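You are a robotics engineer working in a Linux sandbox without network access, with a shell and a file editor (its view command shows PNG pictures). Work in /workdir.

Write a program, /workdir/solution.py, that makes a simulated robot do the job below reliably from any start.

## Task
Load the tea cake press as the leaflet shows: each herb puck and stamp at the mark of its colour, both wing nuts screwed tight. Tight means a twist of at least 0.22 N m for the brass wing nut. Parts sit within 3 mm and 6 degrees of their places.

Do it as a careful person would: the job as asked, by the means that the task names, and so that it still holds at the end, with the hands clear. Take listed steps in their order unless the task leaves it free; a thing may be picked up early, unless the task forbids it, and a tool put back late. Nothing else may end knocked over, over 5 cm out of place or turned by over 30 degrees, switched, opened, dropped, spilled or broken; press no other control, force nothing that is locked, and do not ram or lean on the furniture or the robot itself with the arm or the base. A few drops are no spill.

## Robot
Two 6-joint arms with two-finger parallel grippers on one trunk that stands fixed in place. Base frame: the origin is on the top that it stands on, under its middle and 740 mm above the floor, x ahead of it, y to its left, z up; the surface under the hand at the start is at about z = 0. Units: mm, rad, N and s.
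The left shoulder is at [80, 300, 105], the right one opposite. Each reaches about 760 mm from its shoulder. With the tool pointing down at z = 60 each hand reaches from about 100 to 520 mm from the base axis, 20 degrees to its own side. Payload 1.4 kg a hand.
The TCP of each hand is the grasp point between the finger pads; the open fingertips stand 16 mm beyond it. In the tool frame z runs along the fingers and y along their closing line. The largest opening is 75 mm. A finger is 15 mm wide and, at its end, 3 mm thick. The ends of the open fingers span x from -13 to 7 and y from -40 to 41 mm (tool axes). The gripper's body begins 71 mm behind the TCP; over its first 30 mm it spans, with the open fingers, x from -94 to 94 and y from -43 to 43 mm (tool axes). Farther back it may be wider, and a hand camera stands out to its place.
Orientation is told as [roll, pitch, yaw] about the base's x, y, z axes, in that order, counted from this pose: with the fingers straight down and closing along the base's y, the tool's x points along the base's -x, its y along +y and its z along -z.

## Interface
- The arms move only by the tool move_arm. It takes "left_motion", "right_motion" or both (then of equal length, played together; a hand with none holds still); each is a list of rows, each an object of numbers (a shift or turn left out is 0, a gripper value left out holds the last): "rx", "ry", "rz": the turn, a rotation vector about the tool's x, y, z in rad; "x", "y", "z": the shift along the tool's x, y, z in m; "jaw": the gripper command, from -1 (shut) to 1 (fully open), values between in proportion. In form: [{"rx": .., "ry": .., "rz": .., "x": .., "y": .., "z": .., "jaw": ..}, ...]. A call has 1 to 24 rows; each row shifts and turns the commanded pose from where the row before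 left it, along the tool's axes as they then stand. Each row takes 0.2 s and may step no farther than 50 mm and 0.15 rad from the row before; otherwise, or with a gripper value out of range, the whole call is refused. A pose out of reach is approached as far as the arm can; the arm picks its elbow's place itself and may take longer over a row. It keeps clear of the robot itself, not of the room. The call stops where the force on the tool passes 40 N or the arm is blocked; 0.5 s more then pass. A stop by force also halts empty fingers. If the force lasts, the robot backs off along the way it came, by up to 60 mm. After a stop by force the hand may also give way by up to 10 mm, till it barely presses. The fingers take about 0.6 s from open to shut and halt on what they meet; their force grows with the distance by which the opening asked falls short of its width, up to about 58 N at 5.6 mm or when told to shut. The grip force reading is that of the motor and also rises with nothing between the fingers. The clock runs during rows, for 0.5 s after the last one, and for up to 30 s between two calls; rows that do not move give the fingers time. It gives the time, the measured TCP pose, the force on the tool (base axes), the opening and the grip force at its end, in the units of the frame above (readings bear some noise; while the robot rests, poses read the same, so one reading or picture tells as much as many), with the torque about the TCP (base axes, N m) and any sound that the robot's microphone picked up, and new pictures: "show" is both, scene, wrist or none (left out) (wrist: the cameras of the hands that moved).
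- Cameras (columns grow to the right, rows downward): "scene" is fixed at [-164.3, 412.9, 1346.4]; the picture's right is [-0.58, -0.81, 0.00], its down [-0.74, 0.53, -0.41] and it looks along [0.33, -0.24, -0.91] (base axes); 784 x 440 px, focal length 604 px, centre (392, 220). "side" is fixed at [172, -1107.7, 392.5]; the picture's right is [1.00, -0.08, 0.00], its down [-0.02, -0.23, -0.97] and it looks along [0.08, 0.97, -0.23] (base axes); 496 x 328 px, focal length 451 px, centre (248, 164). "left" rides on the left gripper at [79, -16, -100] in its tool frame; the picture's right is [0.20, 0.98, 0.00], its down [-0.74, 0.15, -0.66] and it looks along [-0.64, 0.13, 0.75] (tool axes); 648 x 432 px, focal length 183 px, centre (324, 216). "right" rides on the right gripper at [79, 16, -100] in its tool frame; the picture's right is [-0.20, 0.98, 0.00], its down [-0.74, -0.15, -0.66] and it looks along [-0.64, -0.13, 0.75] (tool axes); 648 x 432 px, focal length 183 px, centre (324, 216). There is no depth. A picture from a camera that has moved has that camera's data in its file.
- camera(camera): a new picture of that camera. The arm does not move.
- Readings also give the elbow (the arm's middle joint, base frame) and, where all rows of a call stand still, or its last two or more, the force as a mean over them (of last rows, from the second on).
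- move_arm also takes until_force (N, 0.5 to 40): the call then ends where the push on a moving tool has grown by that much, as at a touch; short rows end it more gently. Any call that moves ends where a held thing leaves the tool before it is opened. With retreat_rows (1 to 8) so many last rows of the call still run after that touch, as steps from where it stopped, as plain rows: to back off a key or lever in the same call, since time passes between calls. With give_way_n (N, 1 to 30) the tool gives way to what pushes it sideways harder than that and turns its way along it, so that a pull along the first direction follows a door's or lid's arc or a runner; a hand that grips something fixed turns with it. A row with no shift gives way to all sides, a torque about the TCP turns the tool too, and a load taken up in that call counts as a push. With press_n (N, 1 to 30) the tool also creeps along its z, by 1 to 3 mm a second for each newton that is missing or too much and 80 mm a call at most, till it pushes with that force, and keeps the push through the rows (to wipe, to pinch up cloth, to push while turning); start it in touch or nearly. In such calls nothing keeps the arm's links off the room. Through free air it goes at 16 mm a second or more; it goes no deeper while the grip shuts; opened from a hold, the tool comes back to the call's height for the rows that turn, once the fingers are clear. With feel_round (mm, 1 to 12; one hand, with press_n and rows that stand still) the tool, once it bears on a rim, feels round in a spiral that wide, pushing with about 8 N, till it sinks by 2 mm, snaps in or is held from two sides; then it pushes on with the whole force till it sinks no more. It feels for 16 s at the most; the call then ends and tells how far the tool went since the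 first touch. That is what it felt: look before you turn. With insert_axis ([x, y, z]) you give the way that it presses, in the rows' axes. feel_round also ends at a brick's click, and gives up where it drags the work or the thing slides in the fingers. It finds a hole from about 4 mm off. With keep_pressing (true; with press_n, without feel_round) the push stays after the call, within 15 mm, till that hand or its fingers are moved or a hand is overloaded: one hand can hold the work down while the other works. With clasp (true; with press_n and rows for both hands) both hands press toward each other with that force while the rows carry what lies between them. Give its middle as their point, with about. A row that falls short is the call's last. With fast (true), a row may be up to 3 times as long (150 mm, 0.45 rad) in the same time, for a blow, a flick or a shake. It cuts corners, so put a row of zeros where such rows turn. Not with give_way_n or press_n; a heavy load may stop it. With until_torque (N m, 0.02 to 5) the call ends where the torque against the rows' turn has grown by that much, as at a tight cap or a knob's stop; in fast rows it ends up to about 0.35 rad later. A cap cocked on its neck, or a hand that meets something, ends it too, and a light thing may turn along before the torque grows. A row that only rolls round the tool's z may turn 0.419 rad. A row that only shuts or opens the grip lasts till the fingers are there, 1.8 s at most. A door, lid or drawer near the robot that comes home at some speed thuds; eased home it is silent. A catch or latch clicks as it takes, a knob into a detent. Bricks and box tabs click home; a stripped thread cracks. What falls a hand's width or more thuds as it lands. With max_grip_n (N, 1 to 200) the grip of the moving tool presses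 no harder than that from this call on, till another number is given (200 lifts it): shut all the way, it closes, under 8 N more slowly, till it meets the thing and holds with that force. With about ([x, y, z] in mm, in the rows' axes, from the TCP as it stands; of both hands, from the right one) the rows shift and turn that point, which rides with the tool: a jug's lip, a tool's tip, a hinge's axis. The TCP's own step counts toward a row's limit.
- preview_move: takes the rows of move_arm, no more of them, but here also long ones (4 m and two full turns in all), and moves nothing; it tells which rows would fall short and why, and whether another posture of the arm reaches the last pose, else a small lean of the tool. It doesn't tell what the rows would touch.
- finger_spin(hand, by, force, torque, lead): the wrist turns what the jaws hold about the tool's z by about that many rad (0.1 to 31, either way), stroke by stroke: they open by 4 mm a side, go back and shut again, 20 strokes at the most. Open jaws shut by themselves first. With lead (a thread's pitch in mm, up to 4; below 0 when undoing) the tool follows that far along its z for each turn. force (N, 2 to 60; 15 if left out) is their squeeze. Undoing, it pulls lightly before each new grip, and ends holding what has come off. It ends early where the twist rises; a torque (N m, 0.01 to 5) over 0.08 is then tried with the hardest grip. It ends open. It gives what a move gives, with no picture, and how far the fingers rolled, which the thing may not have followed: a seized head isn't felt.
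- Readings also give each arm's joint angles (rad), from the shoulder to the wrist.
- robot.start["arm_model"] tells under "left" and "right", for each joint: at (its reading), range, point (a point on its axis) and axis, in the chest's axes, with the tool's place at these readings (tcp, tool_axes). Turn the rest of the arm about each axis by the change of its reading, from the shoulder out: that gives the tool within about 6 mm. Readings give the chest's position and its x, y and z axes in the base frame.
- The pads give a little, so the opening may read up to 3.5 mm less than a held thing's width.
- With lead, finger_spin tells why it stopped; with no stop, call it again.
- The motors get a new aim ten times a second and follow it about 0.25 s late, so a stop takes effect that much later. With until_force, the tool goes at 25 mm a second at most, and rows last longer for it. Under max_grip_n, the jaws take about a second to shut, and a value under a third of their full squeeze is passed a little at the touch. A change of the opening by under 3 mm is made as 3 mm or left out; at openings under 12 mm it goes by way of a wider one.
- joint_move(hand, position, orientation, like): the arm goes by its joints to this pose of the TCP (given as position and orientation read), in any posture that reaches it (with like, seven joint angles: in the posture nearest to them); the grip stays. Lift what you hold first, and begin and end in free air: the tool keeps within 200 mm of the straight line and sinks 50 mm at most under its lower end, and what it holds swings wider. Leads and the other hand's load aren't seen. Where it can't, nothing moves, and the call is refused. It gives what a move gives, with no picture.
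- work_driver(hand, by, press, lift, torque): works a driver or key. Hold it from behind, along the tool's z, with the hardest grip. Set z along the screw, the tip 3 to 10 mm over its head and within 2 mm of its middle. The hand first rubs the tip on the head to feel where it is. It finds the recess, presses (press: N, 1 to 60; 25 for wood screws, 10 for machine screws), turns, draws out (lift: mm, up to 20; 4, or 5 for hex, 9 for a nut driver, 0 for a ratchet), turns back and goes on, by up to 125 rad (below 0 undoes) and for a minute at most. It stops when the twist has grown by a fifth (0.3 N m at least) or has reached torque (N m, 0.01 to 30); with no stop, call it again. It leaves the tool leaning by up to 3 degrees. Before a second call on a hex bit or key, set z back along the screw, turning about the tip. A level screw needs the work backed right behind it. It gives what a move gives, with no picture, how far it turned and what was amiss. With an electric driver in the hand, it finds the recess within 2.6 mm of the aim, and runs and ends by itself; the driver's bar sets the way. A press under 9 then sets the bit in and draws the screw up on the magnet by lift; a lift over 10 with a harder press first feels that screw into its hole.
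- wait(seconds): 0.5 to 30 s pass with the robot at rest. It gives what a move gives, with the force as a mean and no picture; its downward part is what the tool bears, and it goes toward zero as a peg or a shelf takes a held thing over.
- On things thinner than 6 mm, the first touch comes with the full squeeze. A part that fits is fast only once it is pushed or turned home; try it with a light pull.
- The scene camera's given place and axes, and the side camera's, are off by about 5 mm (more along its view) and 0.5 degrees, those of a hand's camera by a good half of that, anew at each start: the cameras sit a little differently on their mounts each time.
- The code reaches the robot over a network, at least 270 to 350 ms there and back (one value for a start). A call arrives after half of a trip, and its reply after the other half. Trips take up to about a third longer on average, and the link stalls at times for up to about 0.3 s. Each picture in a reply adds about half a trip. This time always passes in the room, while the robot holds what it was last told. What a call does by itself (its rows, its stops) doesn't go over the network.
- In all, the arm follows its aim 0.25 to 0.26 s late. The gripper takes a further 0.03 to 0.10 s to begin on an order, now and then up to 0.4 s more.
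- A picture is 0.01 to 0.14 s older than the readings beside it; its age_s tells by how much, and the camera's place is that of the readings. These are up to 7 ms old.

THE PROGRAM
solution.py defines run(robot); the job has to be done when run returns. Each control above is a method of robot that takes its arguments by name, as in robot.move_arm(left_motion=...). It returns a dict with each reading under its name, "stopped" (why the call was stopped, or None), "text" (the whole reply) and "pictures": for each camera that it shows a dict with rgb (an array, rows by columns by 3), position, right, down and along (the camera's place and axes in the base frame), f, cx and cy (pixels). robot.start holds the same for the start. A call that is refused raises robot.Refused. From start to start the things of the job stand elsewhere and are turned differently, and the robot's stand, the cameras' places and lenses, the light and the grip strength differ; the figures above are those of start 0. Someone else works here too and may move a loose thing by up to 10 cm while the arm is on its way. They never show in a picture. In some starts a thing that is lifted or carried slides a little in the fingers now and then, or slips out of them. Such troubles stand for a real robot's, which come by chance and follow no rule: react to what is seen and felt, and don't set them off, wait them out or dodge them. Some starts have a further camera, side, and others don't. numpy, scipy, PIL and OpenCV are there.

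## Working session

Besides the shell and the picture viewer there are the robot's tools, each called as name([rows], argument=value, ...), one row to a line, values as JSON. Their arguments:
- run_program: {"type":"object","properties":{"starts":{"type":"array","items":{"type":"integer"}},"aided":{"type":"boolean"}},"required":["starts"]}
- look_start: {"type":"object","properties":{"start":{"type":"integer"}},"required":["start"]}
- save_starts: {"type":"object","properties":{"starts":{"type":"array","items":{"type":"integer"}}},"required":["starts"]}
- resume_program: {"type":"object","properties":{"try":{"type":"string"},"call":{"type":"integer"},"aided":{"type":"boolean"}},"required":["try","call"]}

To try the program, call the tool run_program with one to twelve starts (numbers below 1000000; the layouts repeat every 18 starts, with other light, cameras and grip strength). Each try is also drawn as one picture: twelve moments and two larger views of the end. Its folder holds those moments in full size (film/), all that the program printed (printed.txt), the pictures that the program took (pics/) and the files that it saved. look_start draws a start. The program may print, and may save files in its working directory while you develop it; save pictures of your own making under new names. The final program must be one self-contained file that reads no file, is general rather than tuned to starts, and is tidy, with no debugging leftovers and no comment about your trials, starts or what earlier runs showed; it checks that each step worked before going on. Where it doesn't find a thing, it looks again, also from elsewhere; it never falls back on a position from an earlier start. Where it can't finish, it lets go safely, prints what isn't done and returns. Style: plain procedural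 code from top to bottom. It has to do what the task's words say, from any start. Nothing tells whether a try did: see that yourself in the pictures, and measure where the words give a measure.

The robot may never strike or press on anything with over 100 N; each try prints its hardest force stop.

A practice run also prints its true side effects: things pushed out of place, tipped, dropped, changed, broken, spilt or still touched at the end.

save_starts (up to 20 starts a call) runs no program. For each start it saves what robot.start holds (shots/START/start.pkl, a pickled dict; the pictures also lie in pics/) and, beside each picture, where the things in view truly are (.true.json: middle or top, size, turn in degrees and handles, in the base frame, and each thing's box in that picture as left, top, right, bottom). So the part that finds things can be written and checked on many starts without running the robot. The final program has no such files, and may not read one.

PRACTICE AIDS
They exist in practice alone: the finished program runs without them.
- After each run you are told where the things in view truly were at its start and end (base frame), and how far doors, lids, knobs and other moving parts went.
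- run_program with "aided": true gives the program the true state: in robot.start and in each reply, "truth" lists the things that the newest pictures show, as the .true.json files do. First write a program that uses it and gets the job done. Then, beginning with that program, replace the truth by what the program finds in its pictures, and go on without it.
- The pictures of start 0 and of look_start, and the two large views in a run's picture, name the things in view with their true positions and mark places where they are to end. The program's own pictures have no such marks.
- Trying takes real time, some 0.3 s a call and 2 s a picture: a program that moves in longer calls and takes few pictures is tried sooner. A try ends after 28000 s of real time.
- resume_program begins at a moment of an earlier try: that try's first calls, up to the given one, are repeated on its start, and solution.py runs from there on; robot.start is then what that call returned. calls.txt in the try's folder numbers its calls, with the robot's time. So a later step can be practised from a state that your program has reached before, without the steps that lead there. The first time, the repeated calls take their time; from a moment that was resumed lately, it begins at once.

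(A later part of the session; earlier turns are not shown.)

View /workdir/v/leaf.png

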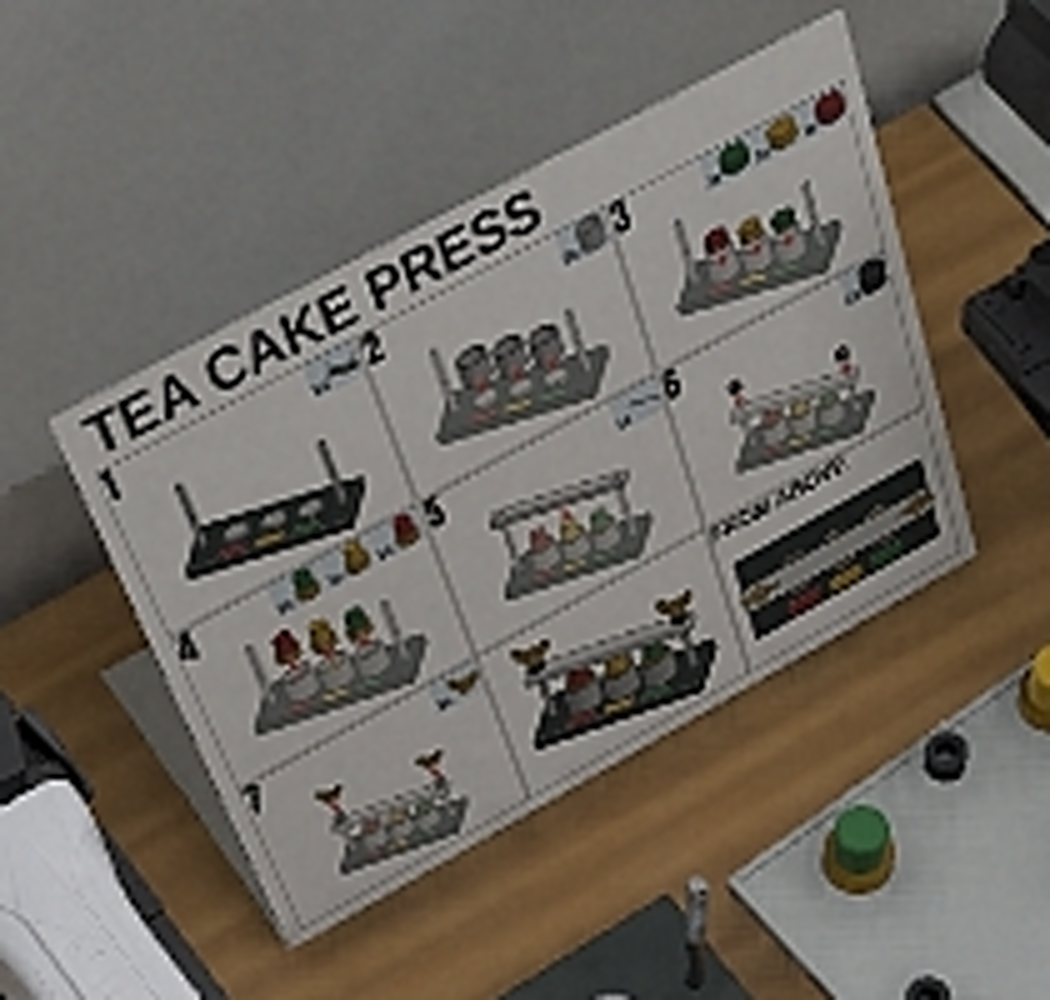

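View /workdir/v/scenes0.png

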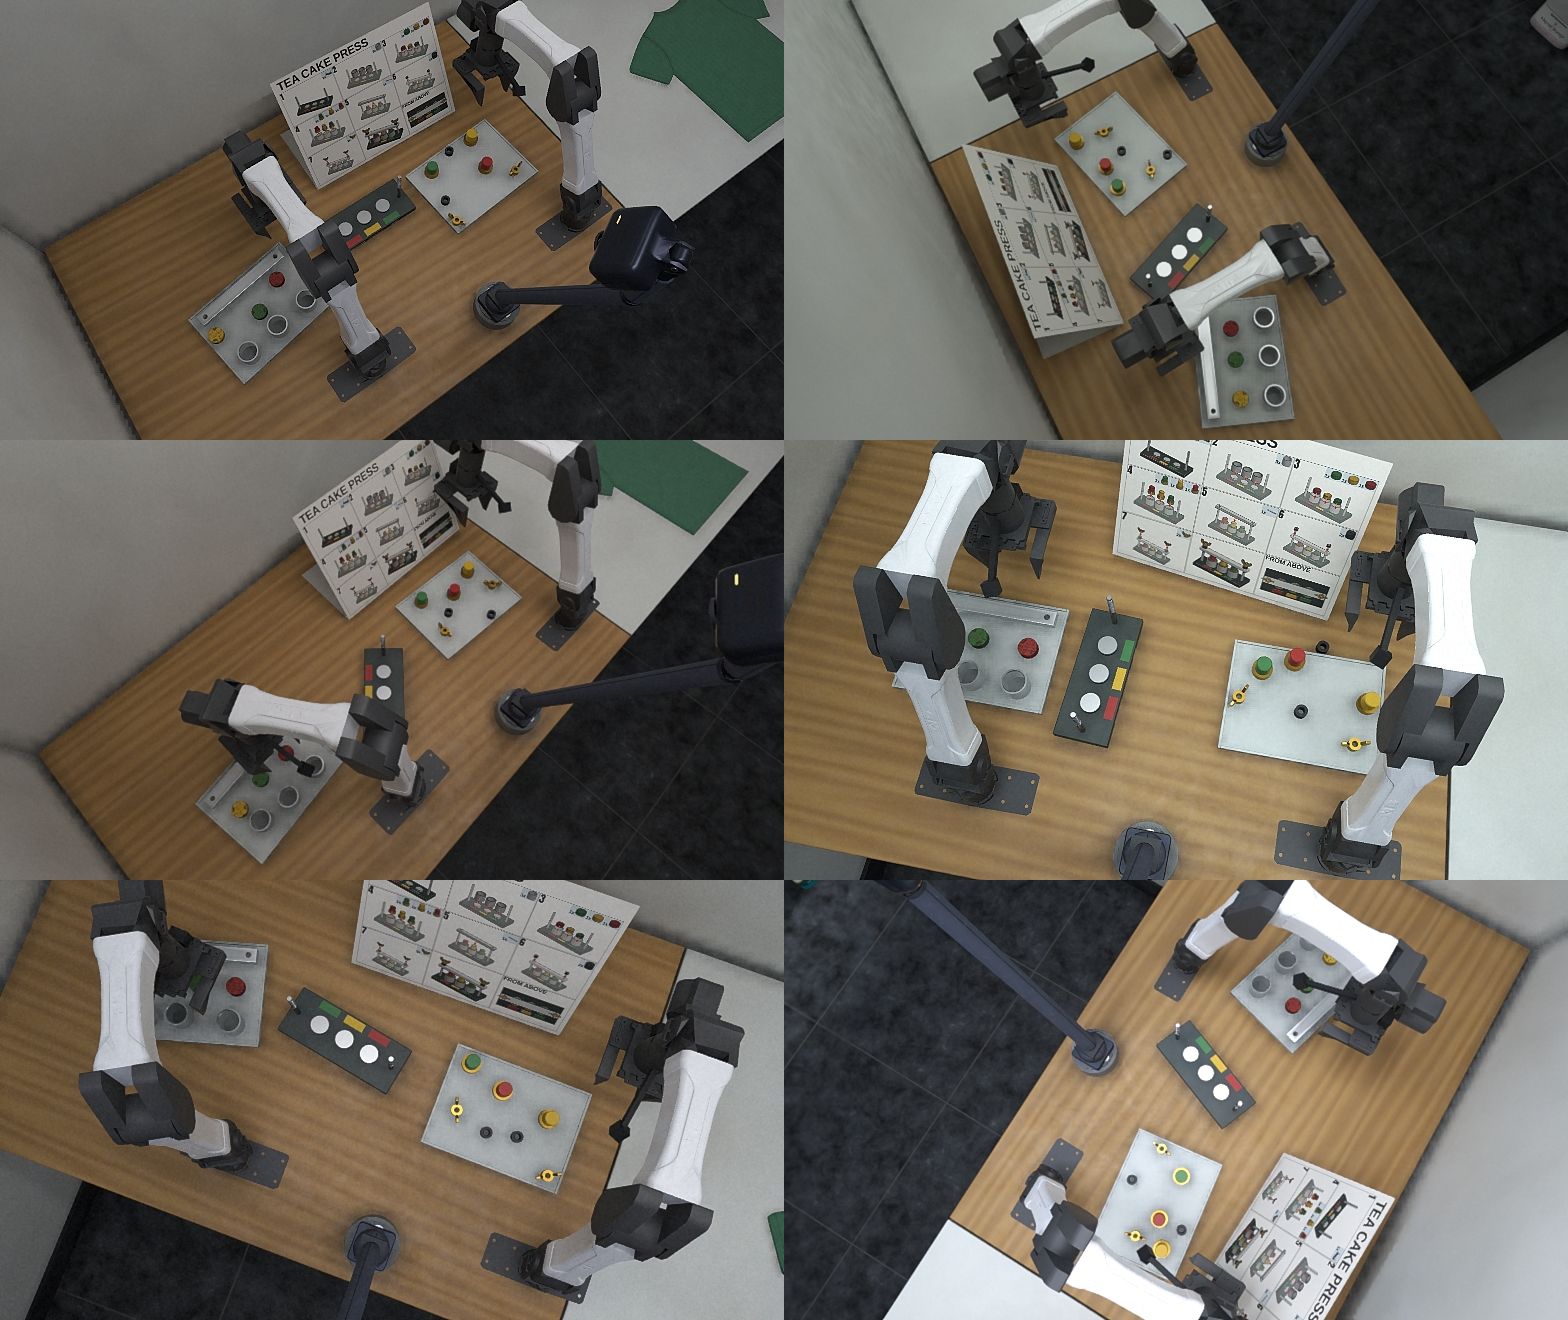

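View /workdir/v/scenes1.png

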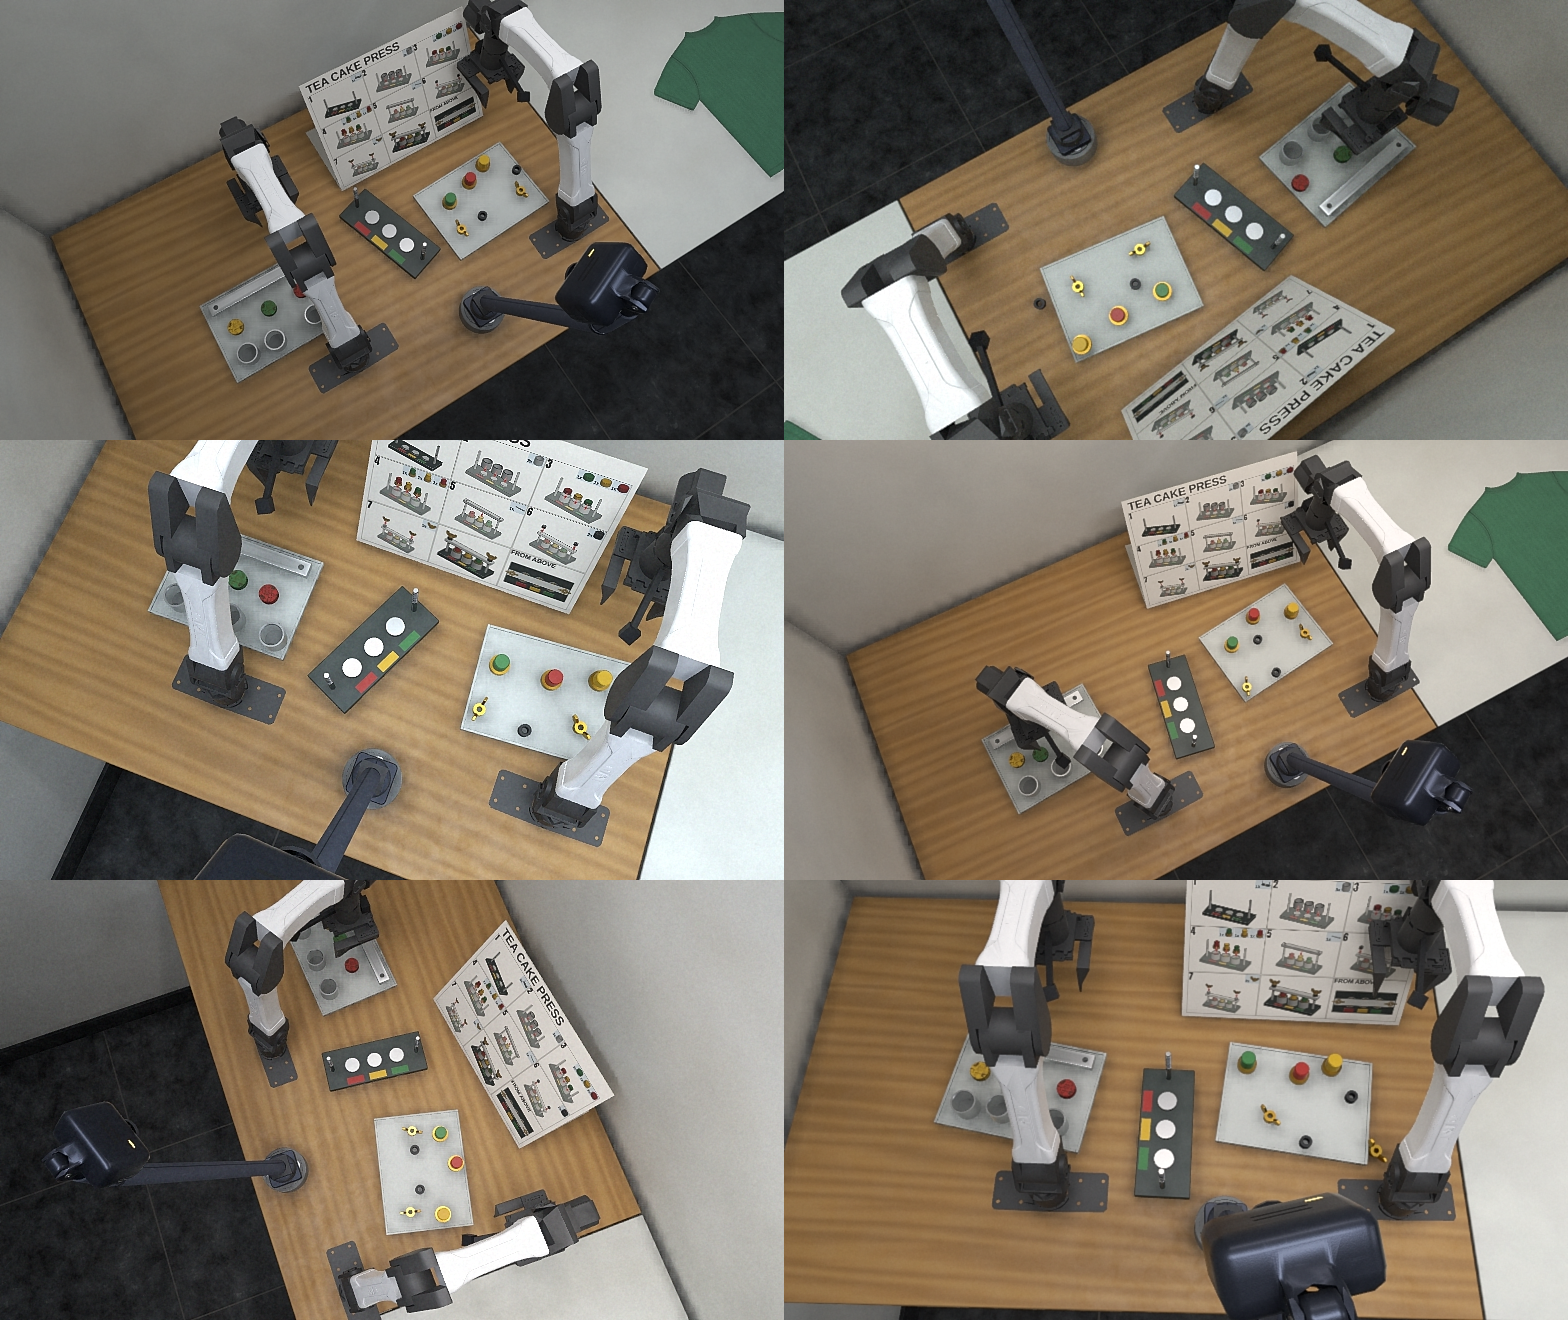

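View /workdir/v/scenes2.png

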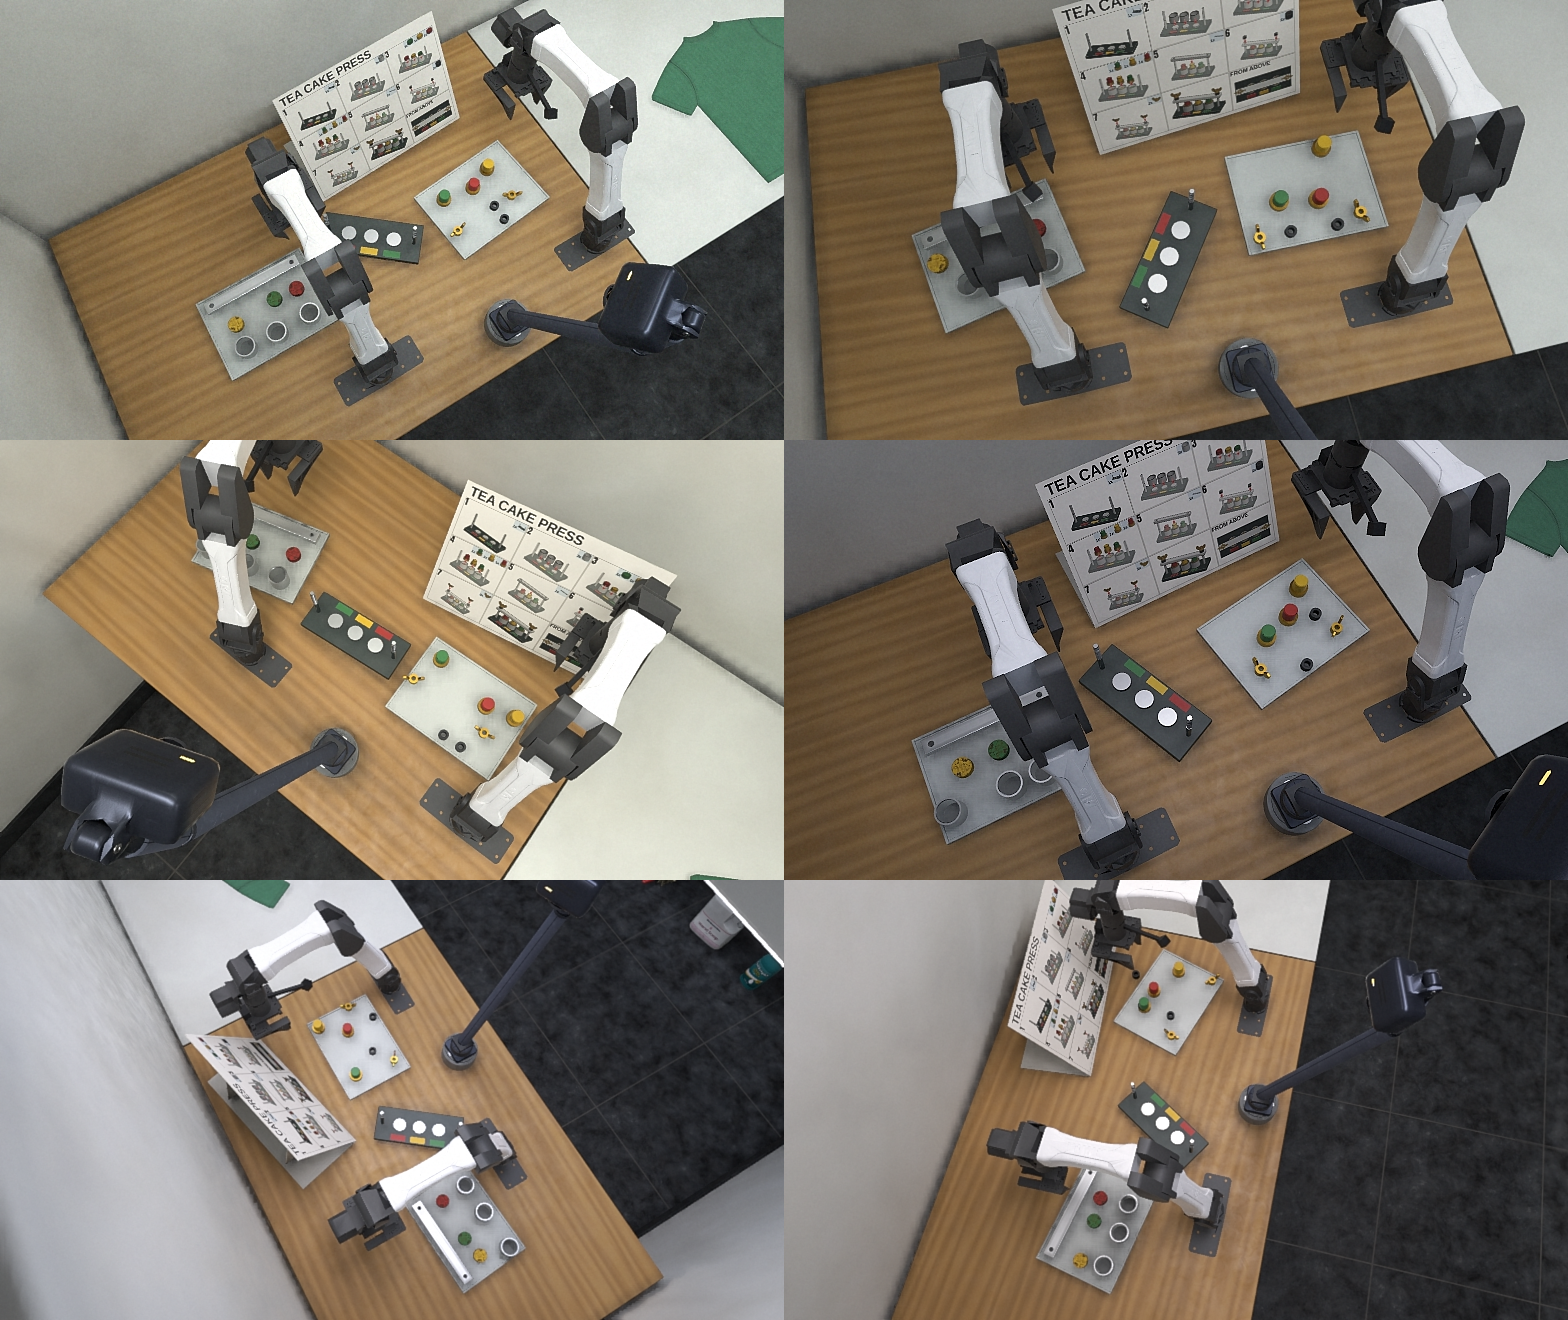

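```bash
cd /workdir; python3 -c "
import json,glob,pickle
for i in range(18):
    T={}
    seen=[]
    for f in glob.glob(f'shots/{i}/pics/*.true.json'):
        for t in json.load(open(f))['things']:
            k=(t['name'],tuple(t['centre']))
            T[k]=t
    d=pickle.load(open(f'shots/{i}/start.pkl','rb'))
    print(i,list(d['pictures']),d['pictures']['scene']['position'],d['pictures']['scene']['f'],d['pictures']['left']['f'],d['left_position'],d['right_position'], d['arm_model']['left']['point'][0], d['chest position'])
    print('   ','; '.join(f\"{k[0].split()[0][:5]+k[0].split()[-1][:2]} {k[1][0]:.0f},{k[1][1]:.0f}\"+(f\" y{t['yaw']:.0f}\" if k[0].split()[-1] in('bed','beam','board','tray') else '') for k,t in sorted(T.items())))
    if i==0: S={}
    for k,t in T.items(): S.setdefault(k[0],set()).add((tuple(t['size']),tuple(t['foot_top_z'])))
print(S)
"
```

```text
0 ['scene', 'right', 'left', 'side'] [-164.3  412.9 1346.4] 604.4 183.2 [397.0, 297.8, 131.0] [399.5, -298.1, 130.5] [60.0, 300.0, -40.9] [0.1, 0.2, 105.1]
    blackco 278,-69; blackco 381,-161; brassnu 219,-58; brassnu 243,-262; chryspu 308,547; greenst 361,-90; hawthpu 342,371; mintpu 299,442; mouldri 229,506; mouldri 243,424; mouldri 256,342; pressbe 374,446 y-81; pressbe 353,119 y-90; redst 293,-208; stampbo 300,-171 y-86; yellost 378,-227
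1 ['scene', 'right', 'left', 'side'] [ 498.3  433.3 1368. ] 602.0 183.2 [398.9, 297.6, 123.3] [398.0, -298.0, 130.8] [60.0, 300.0, -40.9] [0.0, 0.1, 105.0]
    blackco 220,-98; blackco 313,-162; brassnu 276,-81; brassnu 327,-228; chryspu 363,477; greenst 366,-80; hawthpu 304,339; mintpu 330,402; mouldbo 320,406 y-114; mouldri 231,354; mouldri 265,430; mouldri 298,506; pressbe 386,376 y-114; pressbe 317,130 y-160; redst 366,-141; yellost 398,-237
2 ['scene', 'right', 'left', 'side'] [ -14.9  435.2 1067. ] 463.9 183.2 [283.7, 446.2, 132.0] [398.8, -298.0, 130.9] [60.0, 300.0, -40.9] [-0.0, -0.0, 105.0]
    blackco 209,-164; blackco 292,-92; brassnu 263,-44; brassnu 264,-235; chryspu 296,586; greenst 364,-67; hawthpu 318,437; mintpu 314,513; mouldbo 296,502 y-83; mouldri 236,495; mouldri 242,566; mouldri 246,412; pressbe 368,511 y-83; pressbe 257,182 y135; redst 319,-144; yellost 338,-222
3 ['scene', 'right', 'left', 'side'] [ -35.   -49.8 1018.6] 604.4 183.2 [397.9, 297.6, 132.6] [396.8, -298.2, 131.4] [60.0, 300.0, -40.9] [0.1, 0.1, 105.1]
    blackco 277,-213; blackco 404,-239; brassnu 236,-307; brassnu 283,-105; chryspu 307,460; greenst 341,-138; hawthpu 305,275; mintpu 307,367; mouldbo 294,358 y-90; mouldri 234,275; mouldri 234,358; mouldri 234,441; pressbe 367,358 y-90; pressbe 279,140 y-3; redst 367,-192; yellost 311,-324
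4 ['scene', 'right', 'left', 'side'] [ 160.9   22.  1113.6] 592.5 183.2 [282.0, 449.2, 131.5] [398.3, -297.8, 131.0] [60.0, 300.0, -40.9] [-0.0, 0.2, 105.1]
    blackco 262,-127; blackco 274,-184; brassnu 226,-259; brassnu 282,-62; chryspu 320,544; greenst 374,-58; hawthpu 357,410; mintpu 338,480; mouldbo 323,487 y-74; mouldri 243,550; mouldri 267,486; mouldri 289,390; pressbe 393,507 y-74; pressbe 333,181 y79; redst 346,-130; yellost 325,-227
5 ['scene', 'right', 'left', 'side'] [ 290.5 -127.6 1109. ] 497.5 183.2 [396.8, 298.0, 131.5] [398.6, -298.1, 130.7] [60.0, 300.0, -40.9] [0.1, 0.1, 105.0]
    blackco 215,-196; blackco 362,-232; brassnu 236,-106; brassnu 284,-292; chryspu 342,469; greenst 303,-134; hawthpu 324,324; mintpu 327,382; mouldbo 317,385 y-105; mouldri 237,321; mouldri 259,401; mouldri 281,481; pressbe 387,366 y-105; pressbe 234,87 y159; redst 309,-235; yellost 346,-286
6 ['scene', 'right', 'left', 'side'] [-156.9  334.7 1365.5] 604.4 183.2 [398.6, 297.9, 130.6] [399.3, -297.7, 130.3] [60.0, 300.0, -40.9] [0.0, -0.2, 105.1]
    blackco 191,-132; blackco 250,-274; brassnu 188,-69; brassnu 198,-249; chryspu 252,495; greenst 262,-84; hawthpu 252,329; mintpu 252,412; mouldbo 241,412 y-90; mouldri 176,431; mouldri 181,329; mouldri 181,495; pressbe 314,412 y-90; pressbe 271,82 y-161; redst 283,-155; yellost 305,-209
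7 ['scene', 'right', 'left', 'side'] [ 490.5  -43.5 1068.6] 531.8 183.2 [255.6, 478.6, 113.9] [398.9, -297.7, 130.9] [60.0, 300.0, -40.9] [-0.1, -0.2, 105.0]
    blackco 263,-219; blackco 329,-39; brassnu 274,4; brassnu 275,-138; chryspu 298,533; greenst 369,-1; hawthpu 326,357; mintpu 320,469; mouldbo 309,467 y-81; mouldri 236,539; mouldri 249,457; mouldri 263,376; pressbe 381,479 y-81; pressbe 311,202 y18; redst 365,-97; yellost 376,-184
8 ['scene', 'right', 'left', 'side'] [ -26.1  -50.9 1075.4] 604.4 183.2 [399.0, 297.7, 131.2] [398.1, -298.1, 130.7] [60.0, 300.0, -40.9] [0.0, 0.0, 105.1]
    blackco 169,-218; blackco 278,-356; brassnu 176,-133; brassnu 207,-307; chryspu 259,429; greenst 265,-142; hawthpu 246,297; mintpu 252,362; mouldri 172,255; mouldri 179,340; mouldri 181,445; pressbe 314,362 y-90; pressbe 218,80 y-25; redst 271,-236; stampbo 243,-240 y-86; yellost 299,-317
9 ['scene', 'right', 'left', 'side'] [ -80.1  326.9 1416.9] 604.4 183.2 [274.4, 457.1, 108.0] [398.0, -297.9, 130.8] [60.0, 300.0, -40.9] [0.0, 0.1, 105.1]
    blackco 207,-92; blackco 302,-94; brassnu 206,-10; brassnu 263,-207; chryspu 295,551; greenst 317,-29; hawthpu 306,385; mintpu 283,497; mouldbo 290,467 y-86; mouldri 224,546; mouldri 230,463; mouldri 235,381; pressbe 363,472 y-86; pressbe 240,153 y170; redst 359,-113; yellost 328,-206
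10 ['scene', 'right', 'left', 'side'] [ 181.7 -202.6 1414.2] 604.4 183.2 [277.6, 453.7, 131.8] [398.7, -297.6, 130.8] [60.0, 300.0, -40.9] [0.0, 0.1, 105.0]
    blackco 275,-147; blackco 295,-57; brassnu 236,-187; brassnu 305,-14; chryspu 297,553; greenst 364,-43; hawthpu 310,426; mintpu 306,501; mouldbo 291,470 y-86; mouldri 224,559; mouldri 231,466; mouldri 237,383; pressbe 364,474 y-86; pressbe 280,177 y-7; redst 373,-119; yellost 304,-217
11 ['scene', 'right', 'left', 'side'] [-172.9   77.1 1037.5] 604.4 183.2 [398.4, 297.9, 131.4] [398.7, -297.7, 130.8] [60.0, 300.0, -40.9] [0.1, -0.0, 105.0]
    blackco 156,-145; blackco 245,-234; brassnu 144,-269; brassnu 202,-83; chryspu 278,450; greenst 306,-44; hawthpu 247,287; mintpu 262,369; mouldri 177,300; mouldri 202,400; mouldri 208,464; pressbe 323,357 y-101; pressbe 171,103 y179; pressle 503,-133; redst 286,-140; yellost 304,-202
12 ['scene', 'right', 'left', 'side'] [-115.1  364.6 1372.5] 604.4 183.2 [397.0, 297.8, 132.4] [398.3, -298.4, 131.0] [60.0, 300.0, -40.9] [-0.0, 0.0, 105.0]
    blackco 213,-139; blackco 254,-138; brassnu 244,-25; brassnu 256,-190; chryspu 310,528; greenst 331,-41; hawthpu 314,372; mintpu 318,427; mouldbo 303,455 y-90; mouldri 243,372; mouldri 243,455; mouldri 249,529; pressbe 376,455 y-90; pressbe 336,160 y-129; redst 322,-120; yellost 347,-178
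13 ['scene', 'right', 'left', 'side'] [   4.   129.1 1066.9] 583.0 183.2 [399.5, 298.0, 116.0] [396.8, -298.0, 131.0] [60.0, 300.0, -40.9] [-0.0, -0.0, 105.0]
    blackco 215,-231; blackco 221,-142; brassnu 222,-82; brassnu 228,-279; chryspu 307,506; greenst 282,-136; hawthpu 332,319; mintpu 315,400; mouldbo 305,398 y-78; mouldri 246,386; mouldri 252,449; mouldri 263,304; pressbe 376,413 y-78; pressbe 224,89 y144; redst 270,-210; yellost 369,-246
14 ['scene', 'right', 'left', 'side'] [ -10.3 -140.7 1075.4] 492.7 183.2 [386.6, 452.6, 129.4] [399.9, -297.7, 130.4] [60.0, 300.0, -40.9] [-0.1, -0.0, 105.1]
    blackco 172,-159; blackco 173,-203; brassnu 228,-225; brassnu 231,-34; chryspu 261,536; greenst 305,-56; hawthpu 300,374; mintpu 265,475; mouldbo 270,452 y-76; mouldri 189,543; mouldri 212,438; mouldri 231,358; pressbe 341,470 y-76; pressbe 235,133 y95; redst 279,-196; yellost 295,-261
15 ['scene', 'right', 'left', 'side'] [ -49.   249.5 1034. ] 587.1 183.2 [399.3, 297.9, 120.7] [398.4, -297.8, 130.8] [60.0, 300.0, -40.9] [0.0, 0.1, 105.0]
    blackco 213,-149; blackco 298,-217; brassnu 241,-66; brassnu 254,-238; chryspu 302,491; greenst 295,-108; hawthpu 296,335; mintpu 305,424; mouldbo 294,424 y-89; mouldri 233,364; mouldri 234,422; mouldri 234,530; pressbe 367,425 y-89; pressbe 279,154 y26; redst 315,-167; yellost 362,-216
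16 ['scene', 'right', 'left', 'side'] [ 461.   403.9 1404.2] 520.9 183.2 [397.9, 298.1, 134.4] [397.7, -298.0, 130.9] [60.0, 300.0, -40.9] [0.1, -0.1, 104.9]
    blackco 160,-224; blackco 214,-129; brassnu 174,-74; brassnu 207,-287; chryspu 251,503; greenst 291,-88; hawthpu 262,337; mintpu 263,447; mouldri 178,521; mouldri 186,415; mouldri 192,332; pressbe 319,424 y-86; pressbe 215,135 y142; pressle 525,-104; redst 246,-219; yellost 315,-271
17 ['scene', 'right', 'left', 'side'] [  99.8  491.7 1402.9] 561.8 183.2 [397.5, 298.0, 131.5] [398.6, -297.9, 130.9] [60.0, 300.0, -40.9] [-0.2, -0.0, 105.0]
    blackco 281,-201; blackco 408,-308; brassnu 192,-333; brassnu 265,-142; chryspu 339,480; greenst 358,-212; hawthpu 333,327; mintpu 333,384; mouldri 259,327; mouldri 263,398; mouldri 279,479; pressbe 394,372 y-101; pressbe 228,106 y-32; redst 344,-265; stampbo 296,-250 y-107; yellost 291,-342
{'press bed': {((240.0, 96.0, 119.0), (0.0, 119.0))}, 'mould ring': {((44.0, 44.0, 34.0), (8.0, 42.0))}, 'hawthorn puck': {((35.0, 35.0, 16.0), (8.0, 24.0))}, 'red stamp': {((36.0, 36.0, 38.0), (8.0, 46.0))}, 'chrysanthemum puck': {((35.0, 35.0, 16.0), (8.0, 24.0))}, 'yellow stamp': {((36.0, 36.0, 38.0), (8.0, 46.0))}, 'mint puck': {((35.0, 35.0, 16.0), (8.0, 24.0))}, 'green stamp': {((36.0, 36.0, 38.0), (8.0, 46.0))}, 'press beam': {((236.0, 28.0, 14.0), (8.0, 22.0))}, 'black collar': {((21.0, 21.0, 14.0), (0.0, 14.0)), ((21.0, 21.0, 14.0), (8.0, 22.0))}, 'brass wing nut': {((48.0, 19.0, 24.0), (-4.0, 32.0)), ((48.0, 19.0, 24.0), (8.0, 32.0))}, 'stamp board': {((270.0, 200.0, 11.0), (0.0, 11.0))}, 'mould board': {((270.0, 200.0, 11.0), (0.0, 11.0))}, 'press leaflet': {((420.0, 193.0, 265.0), (0.0, 265.0))}}
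```

```bash
cd /workdir; cat > solution.py <<'EOF'
import numpy as np, pickle, os, sys, time
from scipy.spatial.transform import Rotation as Rot
R0 = np.diag([-1., 1., -1.])
def pose(r, h):
    return np.array(r[h+'_position']), Rot.from_euler('xyz', r[h+'_orientation']).as_matrix() @ R0
def rows_to(p0, Ra, p1, Rb, step=40., astep=0.13):
    rv = Rot.from_matrix(Ra.T @ Rb).as_rotvec()
    n = max(1, int(np.ceil(max(np.linalg.norm(p1-p0)/step, np.linalg.norm(rv)/astep))))
    rows = []
    R = Ra
    for i in range(n):
        d = R.T @ (p1-p0)/n/1000
        rows.append(dict(x=d[0], y=d[1], z=d[2], rx=rv[0]/n, ry=rv[1]/n, rz=rv[2]/n))
        R = R @ Rot.from_rotvec(rv/n).as_matrix()
    return rows
def run(robot):
    print(os.getcwd(), os.listdir('.'), sys.version, [a for a in dir(robot) if not a.startswith('_')])
    log = [robot.start]
    r = robot.start
    print(r.get('truth'))
    def mv(h, rows, **k):
        t=time.time()
        r = robot.move_arm(**{h+'_motion': rows}, **k)
        log.append(r)
        print(h, len(rows), r['clock'], r[h+'_position'], r[h+'_orientation'], r[h+'_wrist_force'], r[h+'_finger_gap'], r['stopped'], round(time.time()-t,2))
        return r
    r = mv('left', [{}]); print(r['text']); print(r.keys())
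    r = mv('left', [{}])
    for d in [dict(z=-0.04), dict(z=-0.04), {}, dict(x=0.04), dict(x=-0.04), dict(y=.002), dict(y=.002), dict(y=.002), dict(y=.002), dict(y=-.002), dict(y=-.002), dict(y=-.002), dict(y=-.002),
        dict(x=.002), dict(x=.002), dict(x=.002), dict(x=.002), dict(x=-.002), dict(x=-.002), dict(x=-.002), dict(x=-.002),
        dict(z=.002), dict(z=.002), dict(z=.002), dict(z=.002), dict(z=-.002), dict(z=-.002), dict(z=-.002), dict(z=-.002), {}]:
        print(d, end=' ')
        r = mv('left', [d])
    def go(h, p, yaw, pitch=0, roll=0, **k):
        p0, Ra = pose(log[-1], h)
        Rb = Rot.from_euler('xyz', [roll, pitch, yaw]).as_matrix() @ R0
        print('goal', p, yaw, pitch)
        return mv(h, rows_to(p0, Ra, np.array(p, float), Rb), **k)
    r = go('left', [353, 119, 180], 0, show='both'); print(r['text'])
    go('left', [353, 119, 100], 0, show='wrist')
    go('left', [353, 119, 45], 0, show='wrist')
    go('left', [353, 119, 180], 0)
    go('left', [300, 440, 180], 0, show='wrist')
    go('left', [300, 440, 80], 0, show='wrist')
    go('left', [290, 380, 70], 0, show='wrist')
    go('left', [374, 380, 55], 0, show='wrist')
    go('left', [300, 440, 180], 0)
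    go('right', [300, -170, 160], 0, show='wrist')
    go('right', [300, -170, 80], 0, show='wrist')
    go('right', [250, -60, 70], 0, show='wrist')
    go('right', [300, -130, 200], 0)
    go('right', [430, -130, 250], 0, pitch=-0.5, show='wrist')
    pickle.dump(log, open('log.pkl', 'wb'))
EOF
```

```text
(no output)
```

run_program(starts=[0], aided=true)

```text
start 0: the program ran to its end; ended at 56 s after 46 calls; force stops 0; side effects: none; picture: runs/002_start0/film.png
truly, at the start (base frame, mm): press bed middle [353.0, 119.0, 59.0], turned -90.0 degrees; mould ring middle [229.0, 506.0, 25.0], turned -81.0 degrees; hawthorn puck middle [342.0, 371.0, 16.0], turned -169.0 degrees; red stamp middle [293.0, -208.0, 27.0], turned -10.0 degrees; mould ring middle [243.0, 424.0, 25.0], turned -81.0 degrees; chrysanthemum puck middle [308.0, 547.0, 16.0], turned 18.0 degrees; yellow stamp middle [378.0, -227.0, 27.0], turned 128.0 degrees; mould ring middle [256.0, 342.0, 25.0], turned -81.0 degrees; mint puck middle [299.0, 442.0, 16.0], turned 111.0 degrees; green stamp middle [361.0, -90.0, 27.0], turned -62.0 degrees; press beam middle [374.0, 446.0, 15.0], turned -81.0 degrees; black collar middle [381.0, -161.0, 15.0], turned 104.0 degrees; black collar middle [278.0, -69.0, 15.0], turned -57.0 degrees; brass wing nut middle [219.0, -58.0, 20.0], turned -159.0 degrees; brass wing nut middle [243.0, -262.0, 20.0], turned 103.0 degrees; stamp board middle [300.0, -171.0, 6.0], turned -86.0 degrees
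truly, at the end (base frame, mm): press bed middle [353.0, 119.0, 59.0], turned -90.0 degrees; mould ring middle [229.0, 506.0, 25.0], turned -81.0 degrees; hawthorn puck middle [342.0, 371.0, 16.0], turned -169.0 degrees; red stamp middle [293.0, -208.0, 27.0], turned -10.0 degrees; mould ring middle [243.0, 424.0, 25.0], turned -81.0 degrees; chrysanthemum puck middle [308.0, 547.0, 16.0], turned 18.0 degrees; yellow stamp middle [378.0, -227.0, 27.0], turned 128.0 degrees; mould ring middle [256.0, 342.0, 25.0], turned -81.0 degrees; mint puck middle [299.0, 442.0, 16.0], turned 111.0 degrees; green stamp middle [361.0, -90.0, 27.0], turned -62.0 degrees; press beam middle [374.0, 446.0, 15.0], turned -81.0 degrees; black collar middle [381.0, -161.0, 15.0], turned 104.0 degrees; black collar middle [278.0, -69.0, 15.0], turned -57.0 degrees; brass wing nut middle [219.0, -58.0, 20.0], turned -159.0 degrees; brass wing nut middle [243.0, -262.0, 20.0], turned 103.0 degrees; mould board middle [302.0, 434.0, 6.0], turned -81.0 degrees
9, 180] 0 0
left 5 33.7 [379.3, 226.0, 160.0] [-0.007, -0.009, 0.003] [1.6, -0.9, 0.1] 75.0 None 1.65
clock: 33.7
left_position: [379.3, 226.0, 160.0]
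left_orientation: [-0.007, -0.009, 0.003]
left_wrist_force: [1.6, -0.9, 0.1]
left_moment: [-0.02, 0.0, -0.06]
left_finger_gap: 75.0
left_grasp_force: 0.0
left_joint angles: [0.199, 0.393, 0.0, 1.211, 1.527, 1.566, 0.201]
left_elbow: [178.8, 276.0, 348.8]
left hand out of reach, approached as far as the arm can: row 3 (row 3: joint 4 at its end (1 is at the shoulder); short by 40.0 mm and 0.0 rad)
right_position: [399.5, -298.2, 130.6]
right_orientation: [0.003, -0.009, -0.002]
right_wrist_force: [0.2, 0.6, 0.5]
right_moment: [-0.02, 0.02, 0.01]
right_finger_gap: 75.0
right_grasp_force: 0.1
right_joint angles: [0.003, 0.435, 0.0, 1.271, 1.428, 1.567, 0.005]
right_elbow: [191.2, -300.1, 344.9]
left joints allow a turn about the tool's z of: [2.269, -1.92]
chest position: [0.1, 0.2, 105.1]
chest axes: [[1.0, 0.0, 0.0], [0.0, 1.0, 0.0], [0.0, 0.0, 1.0]]
goal [353, 119, 100] 0 0
left 4 35.6 [353.6, 119.6, 103.2] [0.002, 0.003, -0.002] [-3.5, 2.6, -2.0] 75.0 None 1.66
goal [353, 119, 45] 0 0
left 2 37.0 [352.2, 117.9, 42.0] [0.0, 0.0, -0.002] [-0.7, 1.4, 2.3] 75.0 None 1.34
goal [353, 119, 180] 0 0
left 4 38.8 [351.5, 120.3, 154.2] [-0.003, -0.003, 0.002] [1.3, -1.3, -0.7] 75.0 None 1.13
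goal [300, 440, 180] 0 0
left 9 41.4 [303.4, 413.2, 177.7] [0.011, -0.004, 0.003] [-1.8, 0.1, -2.1] 75.0 None 2.32
goal [300, 440, 80] 0 0
left 3 43.0 [299.1, 442.0, 81.2] [0.001, -0.002, 0.005] [-0.5, -0.6, 0.2] 75.0 None 1.43
goal [290, 380, 70] 0 0
left 2 44.4 [288.0, 378.6, 69.5] [-0.005, 0.003, -0.007] [2.8, 0.9, 0.9] 75.0 None 1.53
goal [374, 380, 55] 0 0
left 3 46.0 [375.2, 381.7, 54.4] [-0.004, 0.002, -0.002] [-3.9, -0.1, -1.1] 75.0 None 1.73
goal [300, 440, 180] 0 0
left 4 47.7 [302.0, 435.1, 175.1] [0.007, -0.007, 0.008] [0.8, 0.5, -0.3] 75.0 None 1.1
goal [300, -170, 160] 0 0
right 5 49.5 [303.2, -169.1, 156.7] [0.01, 0.0, 0.0] [2.0, 0.4, 1.0] 75.0 None 1.36
goal [300, -170, 80] 0 0
right 2 50.9 [299.4, -170.2, 83.1] [-0.004, 0.004, 0.002] [3.2, 0.8, 0.4] 75.0 None 1.59
goal [250, -60, 70] 0 0
right 4 52.7 [245.1, -59.8, 70.1] [-0.007, 0.003, 0.002] [-2.7, -3.1, -1.4] 75.0 None 1.59
goal [300, -130, 200] 0 0
right 4 54.5 [290.5, -116.3, 173.7] [0.009, -0.016, -0.002] [-0.8, -1.1, -1.3] 75.0 None 0.93
goal [430, -130, 250] 0 -0.5
right 4 56.1 [432.2, -130.6, 248.9] [0.0, -0.491, -0.005] [-4.5, -2.9, -4.6] 75.0 None 1.31
```

```bash
cd /workdir; ls runs/002_start0 runs/002_start0/*/; cut -c1-700 runs/002_start0/printed.txt | head -60; head -5 runs/002_start0/calls.txt
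```

```text
runs/002_start0:
calls.txt
film
film.png
log.pkl
pics
printed.txt
solution.py

runs/002_start0/film/:
00_0s.png
01_6s.png
02_11s.png
03_16s.png
04_21s.png
05_26s.png
06_34s.png
07_39s.png
08_44s.png
09_50s.png
10_56s.png
11_56s.png

runs/002_start0/pics/:
000_left.json
000_left.png
000_right.json
000_right.png
000_scene.json
000_scene.png
000_side.json
000_side.png
039_left.json
039_left.png
039_scene.json
039_scene.png
040_left.json
040_left.png
041_left.json
041_left.png
044_left.json
044_left.png
045_left.json
045_left.png
046_left.json
046_left.png
048_left.json
048_left.png
050_right.json
050_right.png
052_right.json
052_right.png
053_right.json
053_right.png
055_right.json
055_right.png
/workdir/runs/002_start0 ['.link', 'solution.py', 'printed.txt', 'pics'] 3.13.15 (main, Aug  5 2026, 12:25:43) [GCC 15.3.0] ['Refused', 'start']
[{'name': 'press bed', 'centre': [353.0, 119.0, 59.0], 'size': [240.0, 96.0, 119.0], 'yaw': -90.0, 'tilt': 0, 'foot_top_z': [0.0, 119.0]}, {'name': 'mould ring', 'centre': [229.0, 506.0, 25.0], 'size': [44.0, 44.0, 34.0], 'yaw': -81.0, 'tilt': 0, 'foot_top_z': [8.0, 42.0]}, {'name': 'hawthorn puck', 'centre': [342.0, 371.0, 16.0], 'size': [35.0, 35.0, 16.0], 'yaw': -169.0, 'tilt': 0, 'foot_top_z': [8.0, 24.0]}, {'name': 'red stamp', 'centre': [293.0, -208.0, 27.0], 'size': [36.0, 36.0, 38.0], 'yaw': -10.0, 'tilt': 0, 'foot_top_z': [8.0, 46.0]}, {'name': 'mould ring', 'centre': [243.0, 424.0, 25.0], 'size': [44.0, 44.0, 34.0], 'yaw': -81.0, 'tilt': 0, 'foot_top_z': [8.0, 42.0]}, {'name': 'chr
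left 1 0.9 [397.0, 297.6, 131.1] [-0.004, 0.005, 0.002] [-0.2, 0.0, 0.1] 75.0 None 0.46
clock: 0.9
left_position: [397.0, 297.6, 131.1]
left_orientation: [-0.004, 0.005, 0.002]
left_wrist_force: [-0.2, 0.0, 0.1]
left_mean force: [-0.17, 0.08, 0.05]
left_moment: [0.0, 0.03, 0.01]
left_finger_gap: 75.0
left_grasp_force: 0.1
left_joint angles: [0.005, 0.435, 0.0, 1.271, 1.442, 1.567, 0.007]
left_elbow: [190.8, 298.9, 343.9]
right_position: [399.5, -298.1, 130.5]
right_orientation: [0.003, -0.007, -0.002]
right_wrist_force: [0.5, -0.2, 0.9]
right_mean force: [-0.16, 0.23, -0.25]
right_moment: [0.01, -0.01, 0.03]
right_finger_gap: 75.0
right_grasp_force: 0.0
right_joint angles: [0.003, 0.435, 0.0, 1.271, 1.428, 1.567, 0.005]
right_elbow: [191.2, -300.1, 344.9]
left joints allow a turn about the tool's z of: [2.094, -2.094]
chest position: [0.1, 0.2, 105.1]
chest axes: [[1.0, 0.0, 0.0], [0.0, 1.0, 0.0], [0.0, 0.0, 1.0]]
dict_keys(['stopped', 'text', 'clock', 'left_position', 'left_orientation', 'left_wrist_force', 'left_mean force', 'left_moment', 'left_finger_gap', 'left_grasp_force', 'left_joint angles', 'left_elbow', 'right_position', 'right_orientation', 'right_wrist_force', 'right_mean force', 'right_moment', 'right_finger_gap', 'right_grasp_force', 'right_joint angles', 'right_elbow', "left joints allow a turn about the tool's z of", 'chest position', 'chest axes', 'truth', 'pictures'])
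left 1 1.9 [397.0, 297.6, 131.1] [-0.004, 0.005, 0.002] [0.0, 0.0, -0.9] 75.0 None 0.55
{'z': -0.04} left 1 2.9 [395.6, 297.4, 153.2] [-0.004, 0.003, 0.0] [-3.3, 0.8, -1.5] 75.0 None 0.61
{'z': -0.04} left 1 3.9 [395.3, 296.4, 154.6] [-0.003, 0.002, -0.002] [5.1, 0.0, 2.5] 75.0 None 0.58
{} left 1 5.0 [395.2, 296.5, 154.3] [-0.003, 0.003, 0.0] [2.3, -0.3, 1.0] 75.0 None 0.54
{'x': 0.04} left 1 6.0 [353.5, 296.4, 155.0] [-0.003, 0.002, -0.002] [3.3, 0.0, 1.8] 75.0 None 0.69
{'x': -0.04} left 1 7.0 [394.0, 297.2, 153.6] [-0.003, 0.003, 0.0] [-2.8, 0.2, -1.6] 75.0 None 0.77
{'y': 0.002} left 1 8.0 [394.7, 299.0, 153.3] [-0.004, 0.002, 0.002] [-0.4, -0.5, 1.5] 75.0 None 0.48
{'y': 0.002} left 1 9.0 [395.2, 300.9, 153.4] [-0.004, 0.002, 0.004] [-2.2, -1.3, -2.0] 75.0 None 0.49
{'y': 0.002} left 1 10.0 [395.0, 303.6, 152.4] [-0.004, 0.003, 0.004] [-0.3, -0.2, 0.3] 75.0 None 0.57
{'y': 0.002} left 1 11.0 [395.4, 306.0, 152.0] [-0.004, 0.003, 0.004] [-1.3, 0.3, -0.1] 75.0 None 0.49
{'y': -0.002} left 1 12.0 [396.8, 304.9, 152.3] [-0.004, 0.002, 0.0] [-2.9, 0.0, -0.8] 75.0 None 1.03
{'y': -0.002} left 1 13.0 [396.8, 303.3, 152.2] [-0.004, 0.0, -0.001] [-1.5, 0.2, 0.4] 75.0 None 0.68
{'y': -0.002} left 1 14.1 [397.2, 301.0, 152.5] [-0.004, 0.002, -0.001] [-2.1, 0.8, -1.2] 75.0 None 0.64
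{'y': -0.002} left 1 15.1 [397.7, 298.6, 152.7] [-0.004, 0.0, -0.001] [-2.0, 0.8, -0.3] 75.0 None 0.57
{'x': 0.002} left 1 16.1 [395.7, 299.1, 151.8] [-0.004, 0.005, 0.0] [2.5, -0.2, 2.3] 75.0 None 0.58
{'x': 0.002} left 1 17.1 [393.8, 299.7, 151.3] [-0.004, 0.007, 0.002] [2.5, -0.1, 0.7] 75.0 None 1.09
{'x': 0.002} left 1 18.1 [391.6, 298.9, 151.0] [-0.004, 0.005, 0.0] [2.1, 0.2, 1.1] 75.0 None 0.85
{'x': 0.002} left 1 19.1 [389.8, 299.1, 152.0] [-0.004, 0.005, 0.0] [2.5, 0.3, 1.2] 75.0 None 0.7
{'x': -0.002} left 1 20.1 [391.9, 298.7, 153.2] [-0.003, 0.002, 0.0] [-2.7, 0.0, -1.7] 75.0 None 0.69
{'x': -0.002} left 1 21.1 [392.9, 298.4, 152.8] [-0.003, 0.002, -0.002] [-4.3, -0.1, -2.6] 75.0 None 0.66
{'x': -0.002} left 1 22.2 [394.8, 298.7, 152.9] [-0.003, 0.002, 0.0] [-3.3, 0.1, -2.2] 75.0 None 0.8
{'x': -0.002} left 1 23.2 [396.7, 298.8, 152.4] [-0.003, 0.002, 0.0] [-2.5, 0.3, -1.1] 75.0 None 0.65
{'z': 0.002} left 1 24.2 [396.8, 298.6, 150.1] [-0.003, 0.003, 0.0] [-4.6, 0.1, -2.0] 75.0 None 0.58
{'z': 0.002} left 1 25.2 [397.3, 299.8, 147.6] [-0.003, 0.003, 0.002] [0.9, -1.2, 0.7] 75.0 None 0.46
{'z': 0.002} left 1 26.2 [397.4, 299.6, 145.3] [-0.003, 0.006, 0.002] [2.6, -1.1, 0.7] 75.0 None 0.53
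{'z': 0.002} left 1 27.2 [397.0, 299.5, 144.0] [-0.003, 0.006, 0.002] [2.9, -0.2, 0.9] 75.0 None 0.85
{'z': -0.002} left 1 28.2 [396.9, 299.7, 145.3] [-0.003, 0.004, 0.002] [0.4, -0.1, -0.2] 75.0 None 0.62
{'z': -0.002} left 1 29.3 [396.7, 298.7, 147.6] [-0.003, 0.004, 0.0] [0.8, -0.4, -0.7] 75.0 None 0.62
{'z': -0.002} left 1 30.3 [396.5, 298.7, 149.7] [-0.003, 0.004, 0.0] [-0.8, -0.5, -0.9] 75.0 None 0.64
{'z': -0.002} left 1 31.3 [397.4, 298.4, 152.2] [-0.003, 0.0, 0.0] [-1.8, 0.6, -0.7] 75.0 None 0.6
{} left 1 32.3 [397.4, 298.4, 152.2] [-0.003, 0.0, -0.002] [-1.7, 0.3, -0.8] 75.0 None 0.84
goal [353, 119, 180] 0 0
left 5 33.7 [379.3, 226.0, 160.0] [-0.007, -0.009, 0.003] [1.6, -0.9, 0.1] 75.0 None 1.65
clock: 33.7
1 0.9 s move_arm
2 1.9 s move_arm
3 2.9 s move_arm
4 3.9 s move_arm
5 5.0 s move_arm
```

```bash
cd /workdir; cat > mont.py <<'EOF'
import cv2, sys, numpy as np
def mont(files, out, cols=2, scale=1.0, crop=None, rot=False):
    ims=[]
    for f in files:
        im=cv2.imread(f) if isinstance(f,str) else f
        if crop: im=im[crop[1]:crop[3],crop[0]:crop[2]]
        if rot: im=im[::-1,::-1]
        im=cv2.resize(im,None,fx=scale,fy=scale,interpolation=cv2.INTER_CUBIC if scale>1 else cv2.INTER_AREA)
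        if isinstance(f,str): cv2.putText(im,f.split('/')[-1][:-4],(3,14),0,0.45,(0,255,255),1)
        ims.append(im)
    h=max(i.shape[0] for i in ims); w=max(i.shape[1] for i in ims)
    ims=[cv2.copyMakeBorder(i,0,h-i.shape[0]+2,0,w-i.shape[1]+2,0) for i in ims]
    while len(ims)%cols: ims.append(np.zeros_like(ims[0]))
    cv2.imwrite(out,np.vstack([np.hstack(ims[i:i+cols]) for i in range(0,len(ims),cols)]))
EOF
python3 -c "
from mont import *
P='runs/002_start0/pics/'
mont([P+x+'.png' for x in ['040_left','041_left','045_left','046_left','048_left','052_right']],'v/a.png',2,1.2)
mont([P+'055_right.png'],'v/b.png',1,2.4,rot=True)
"
```

```text
(no output)
```

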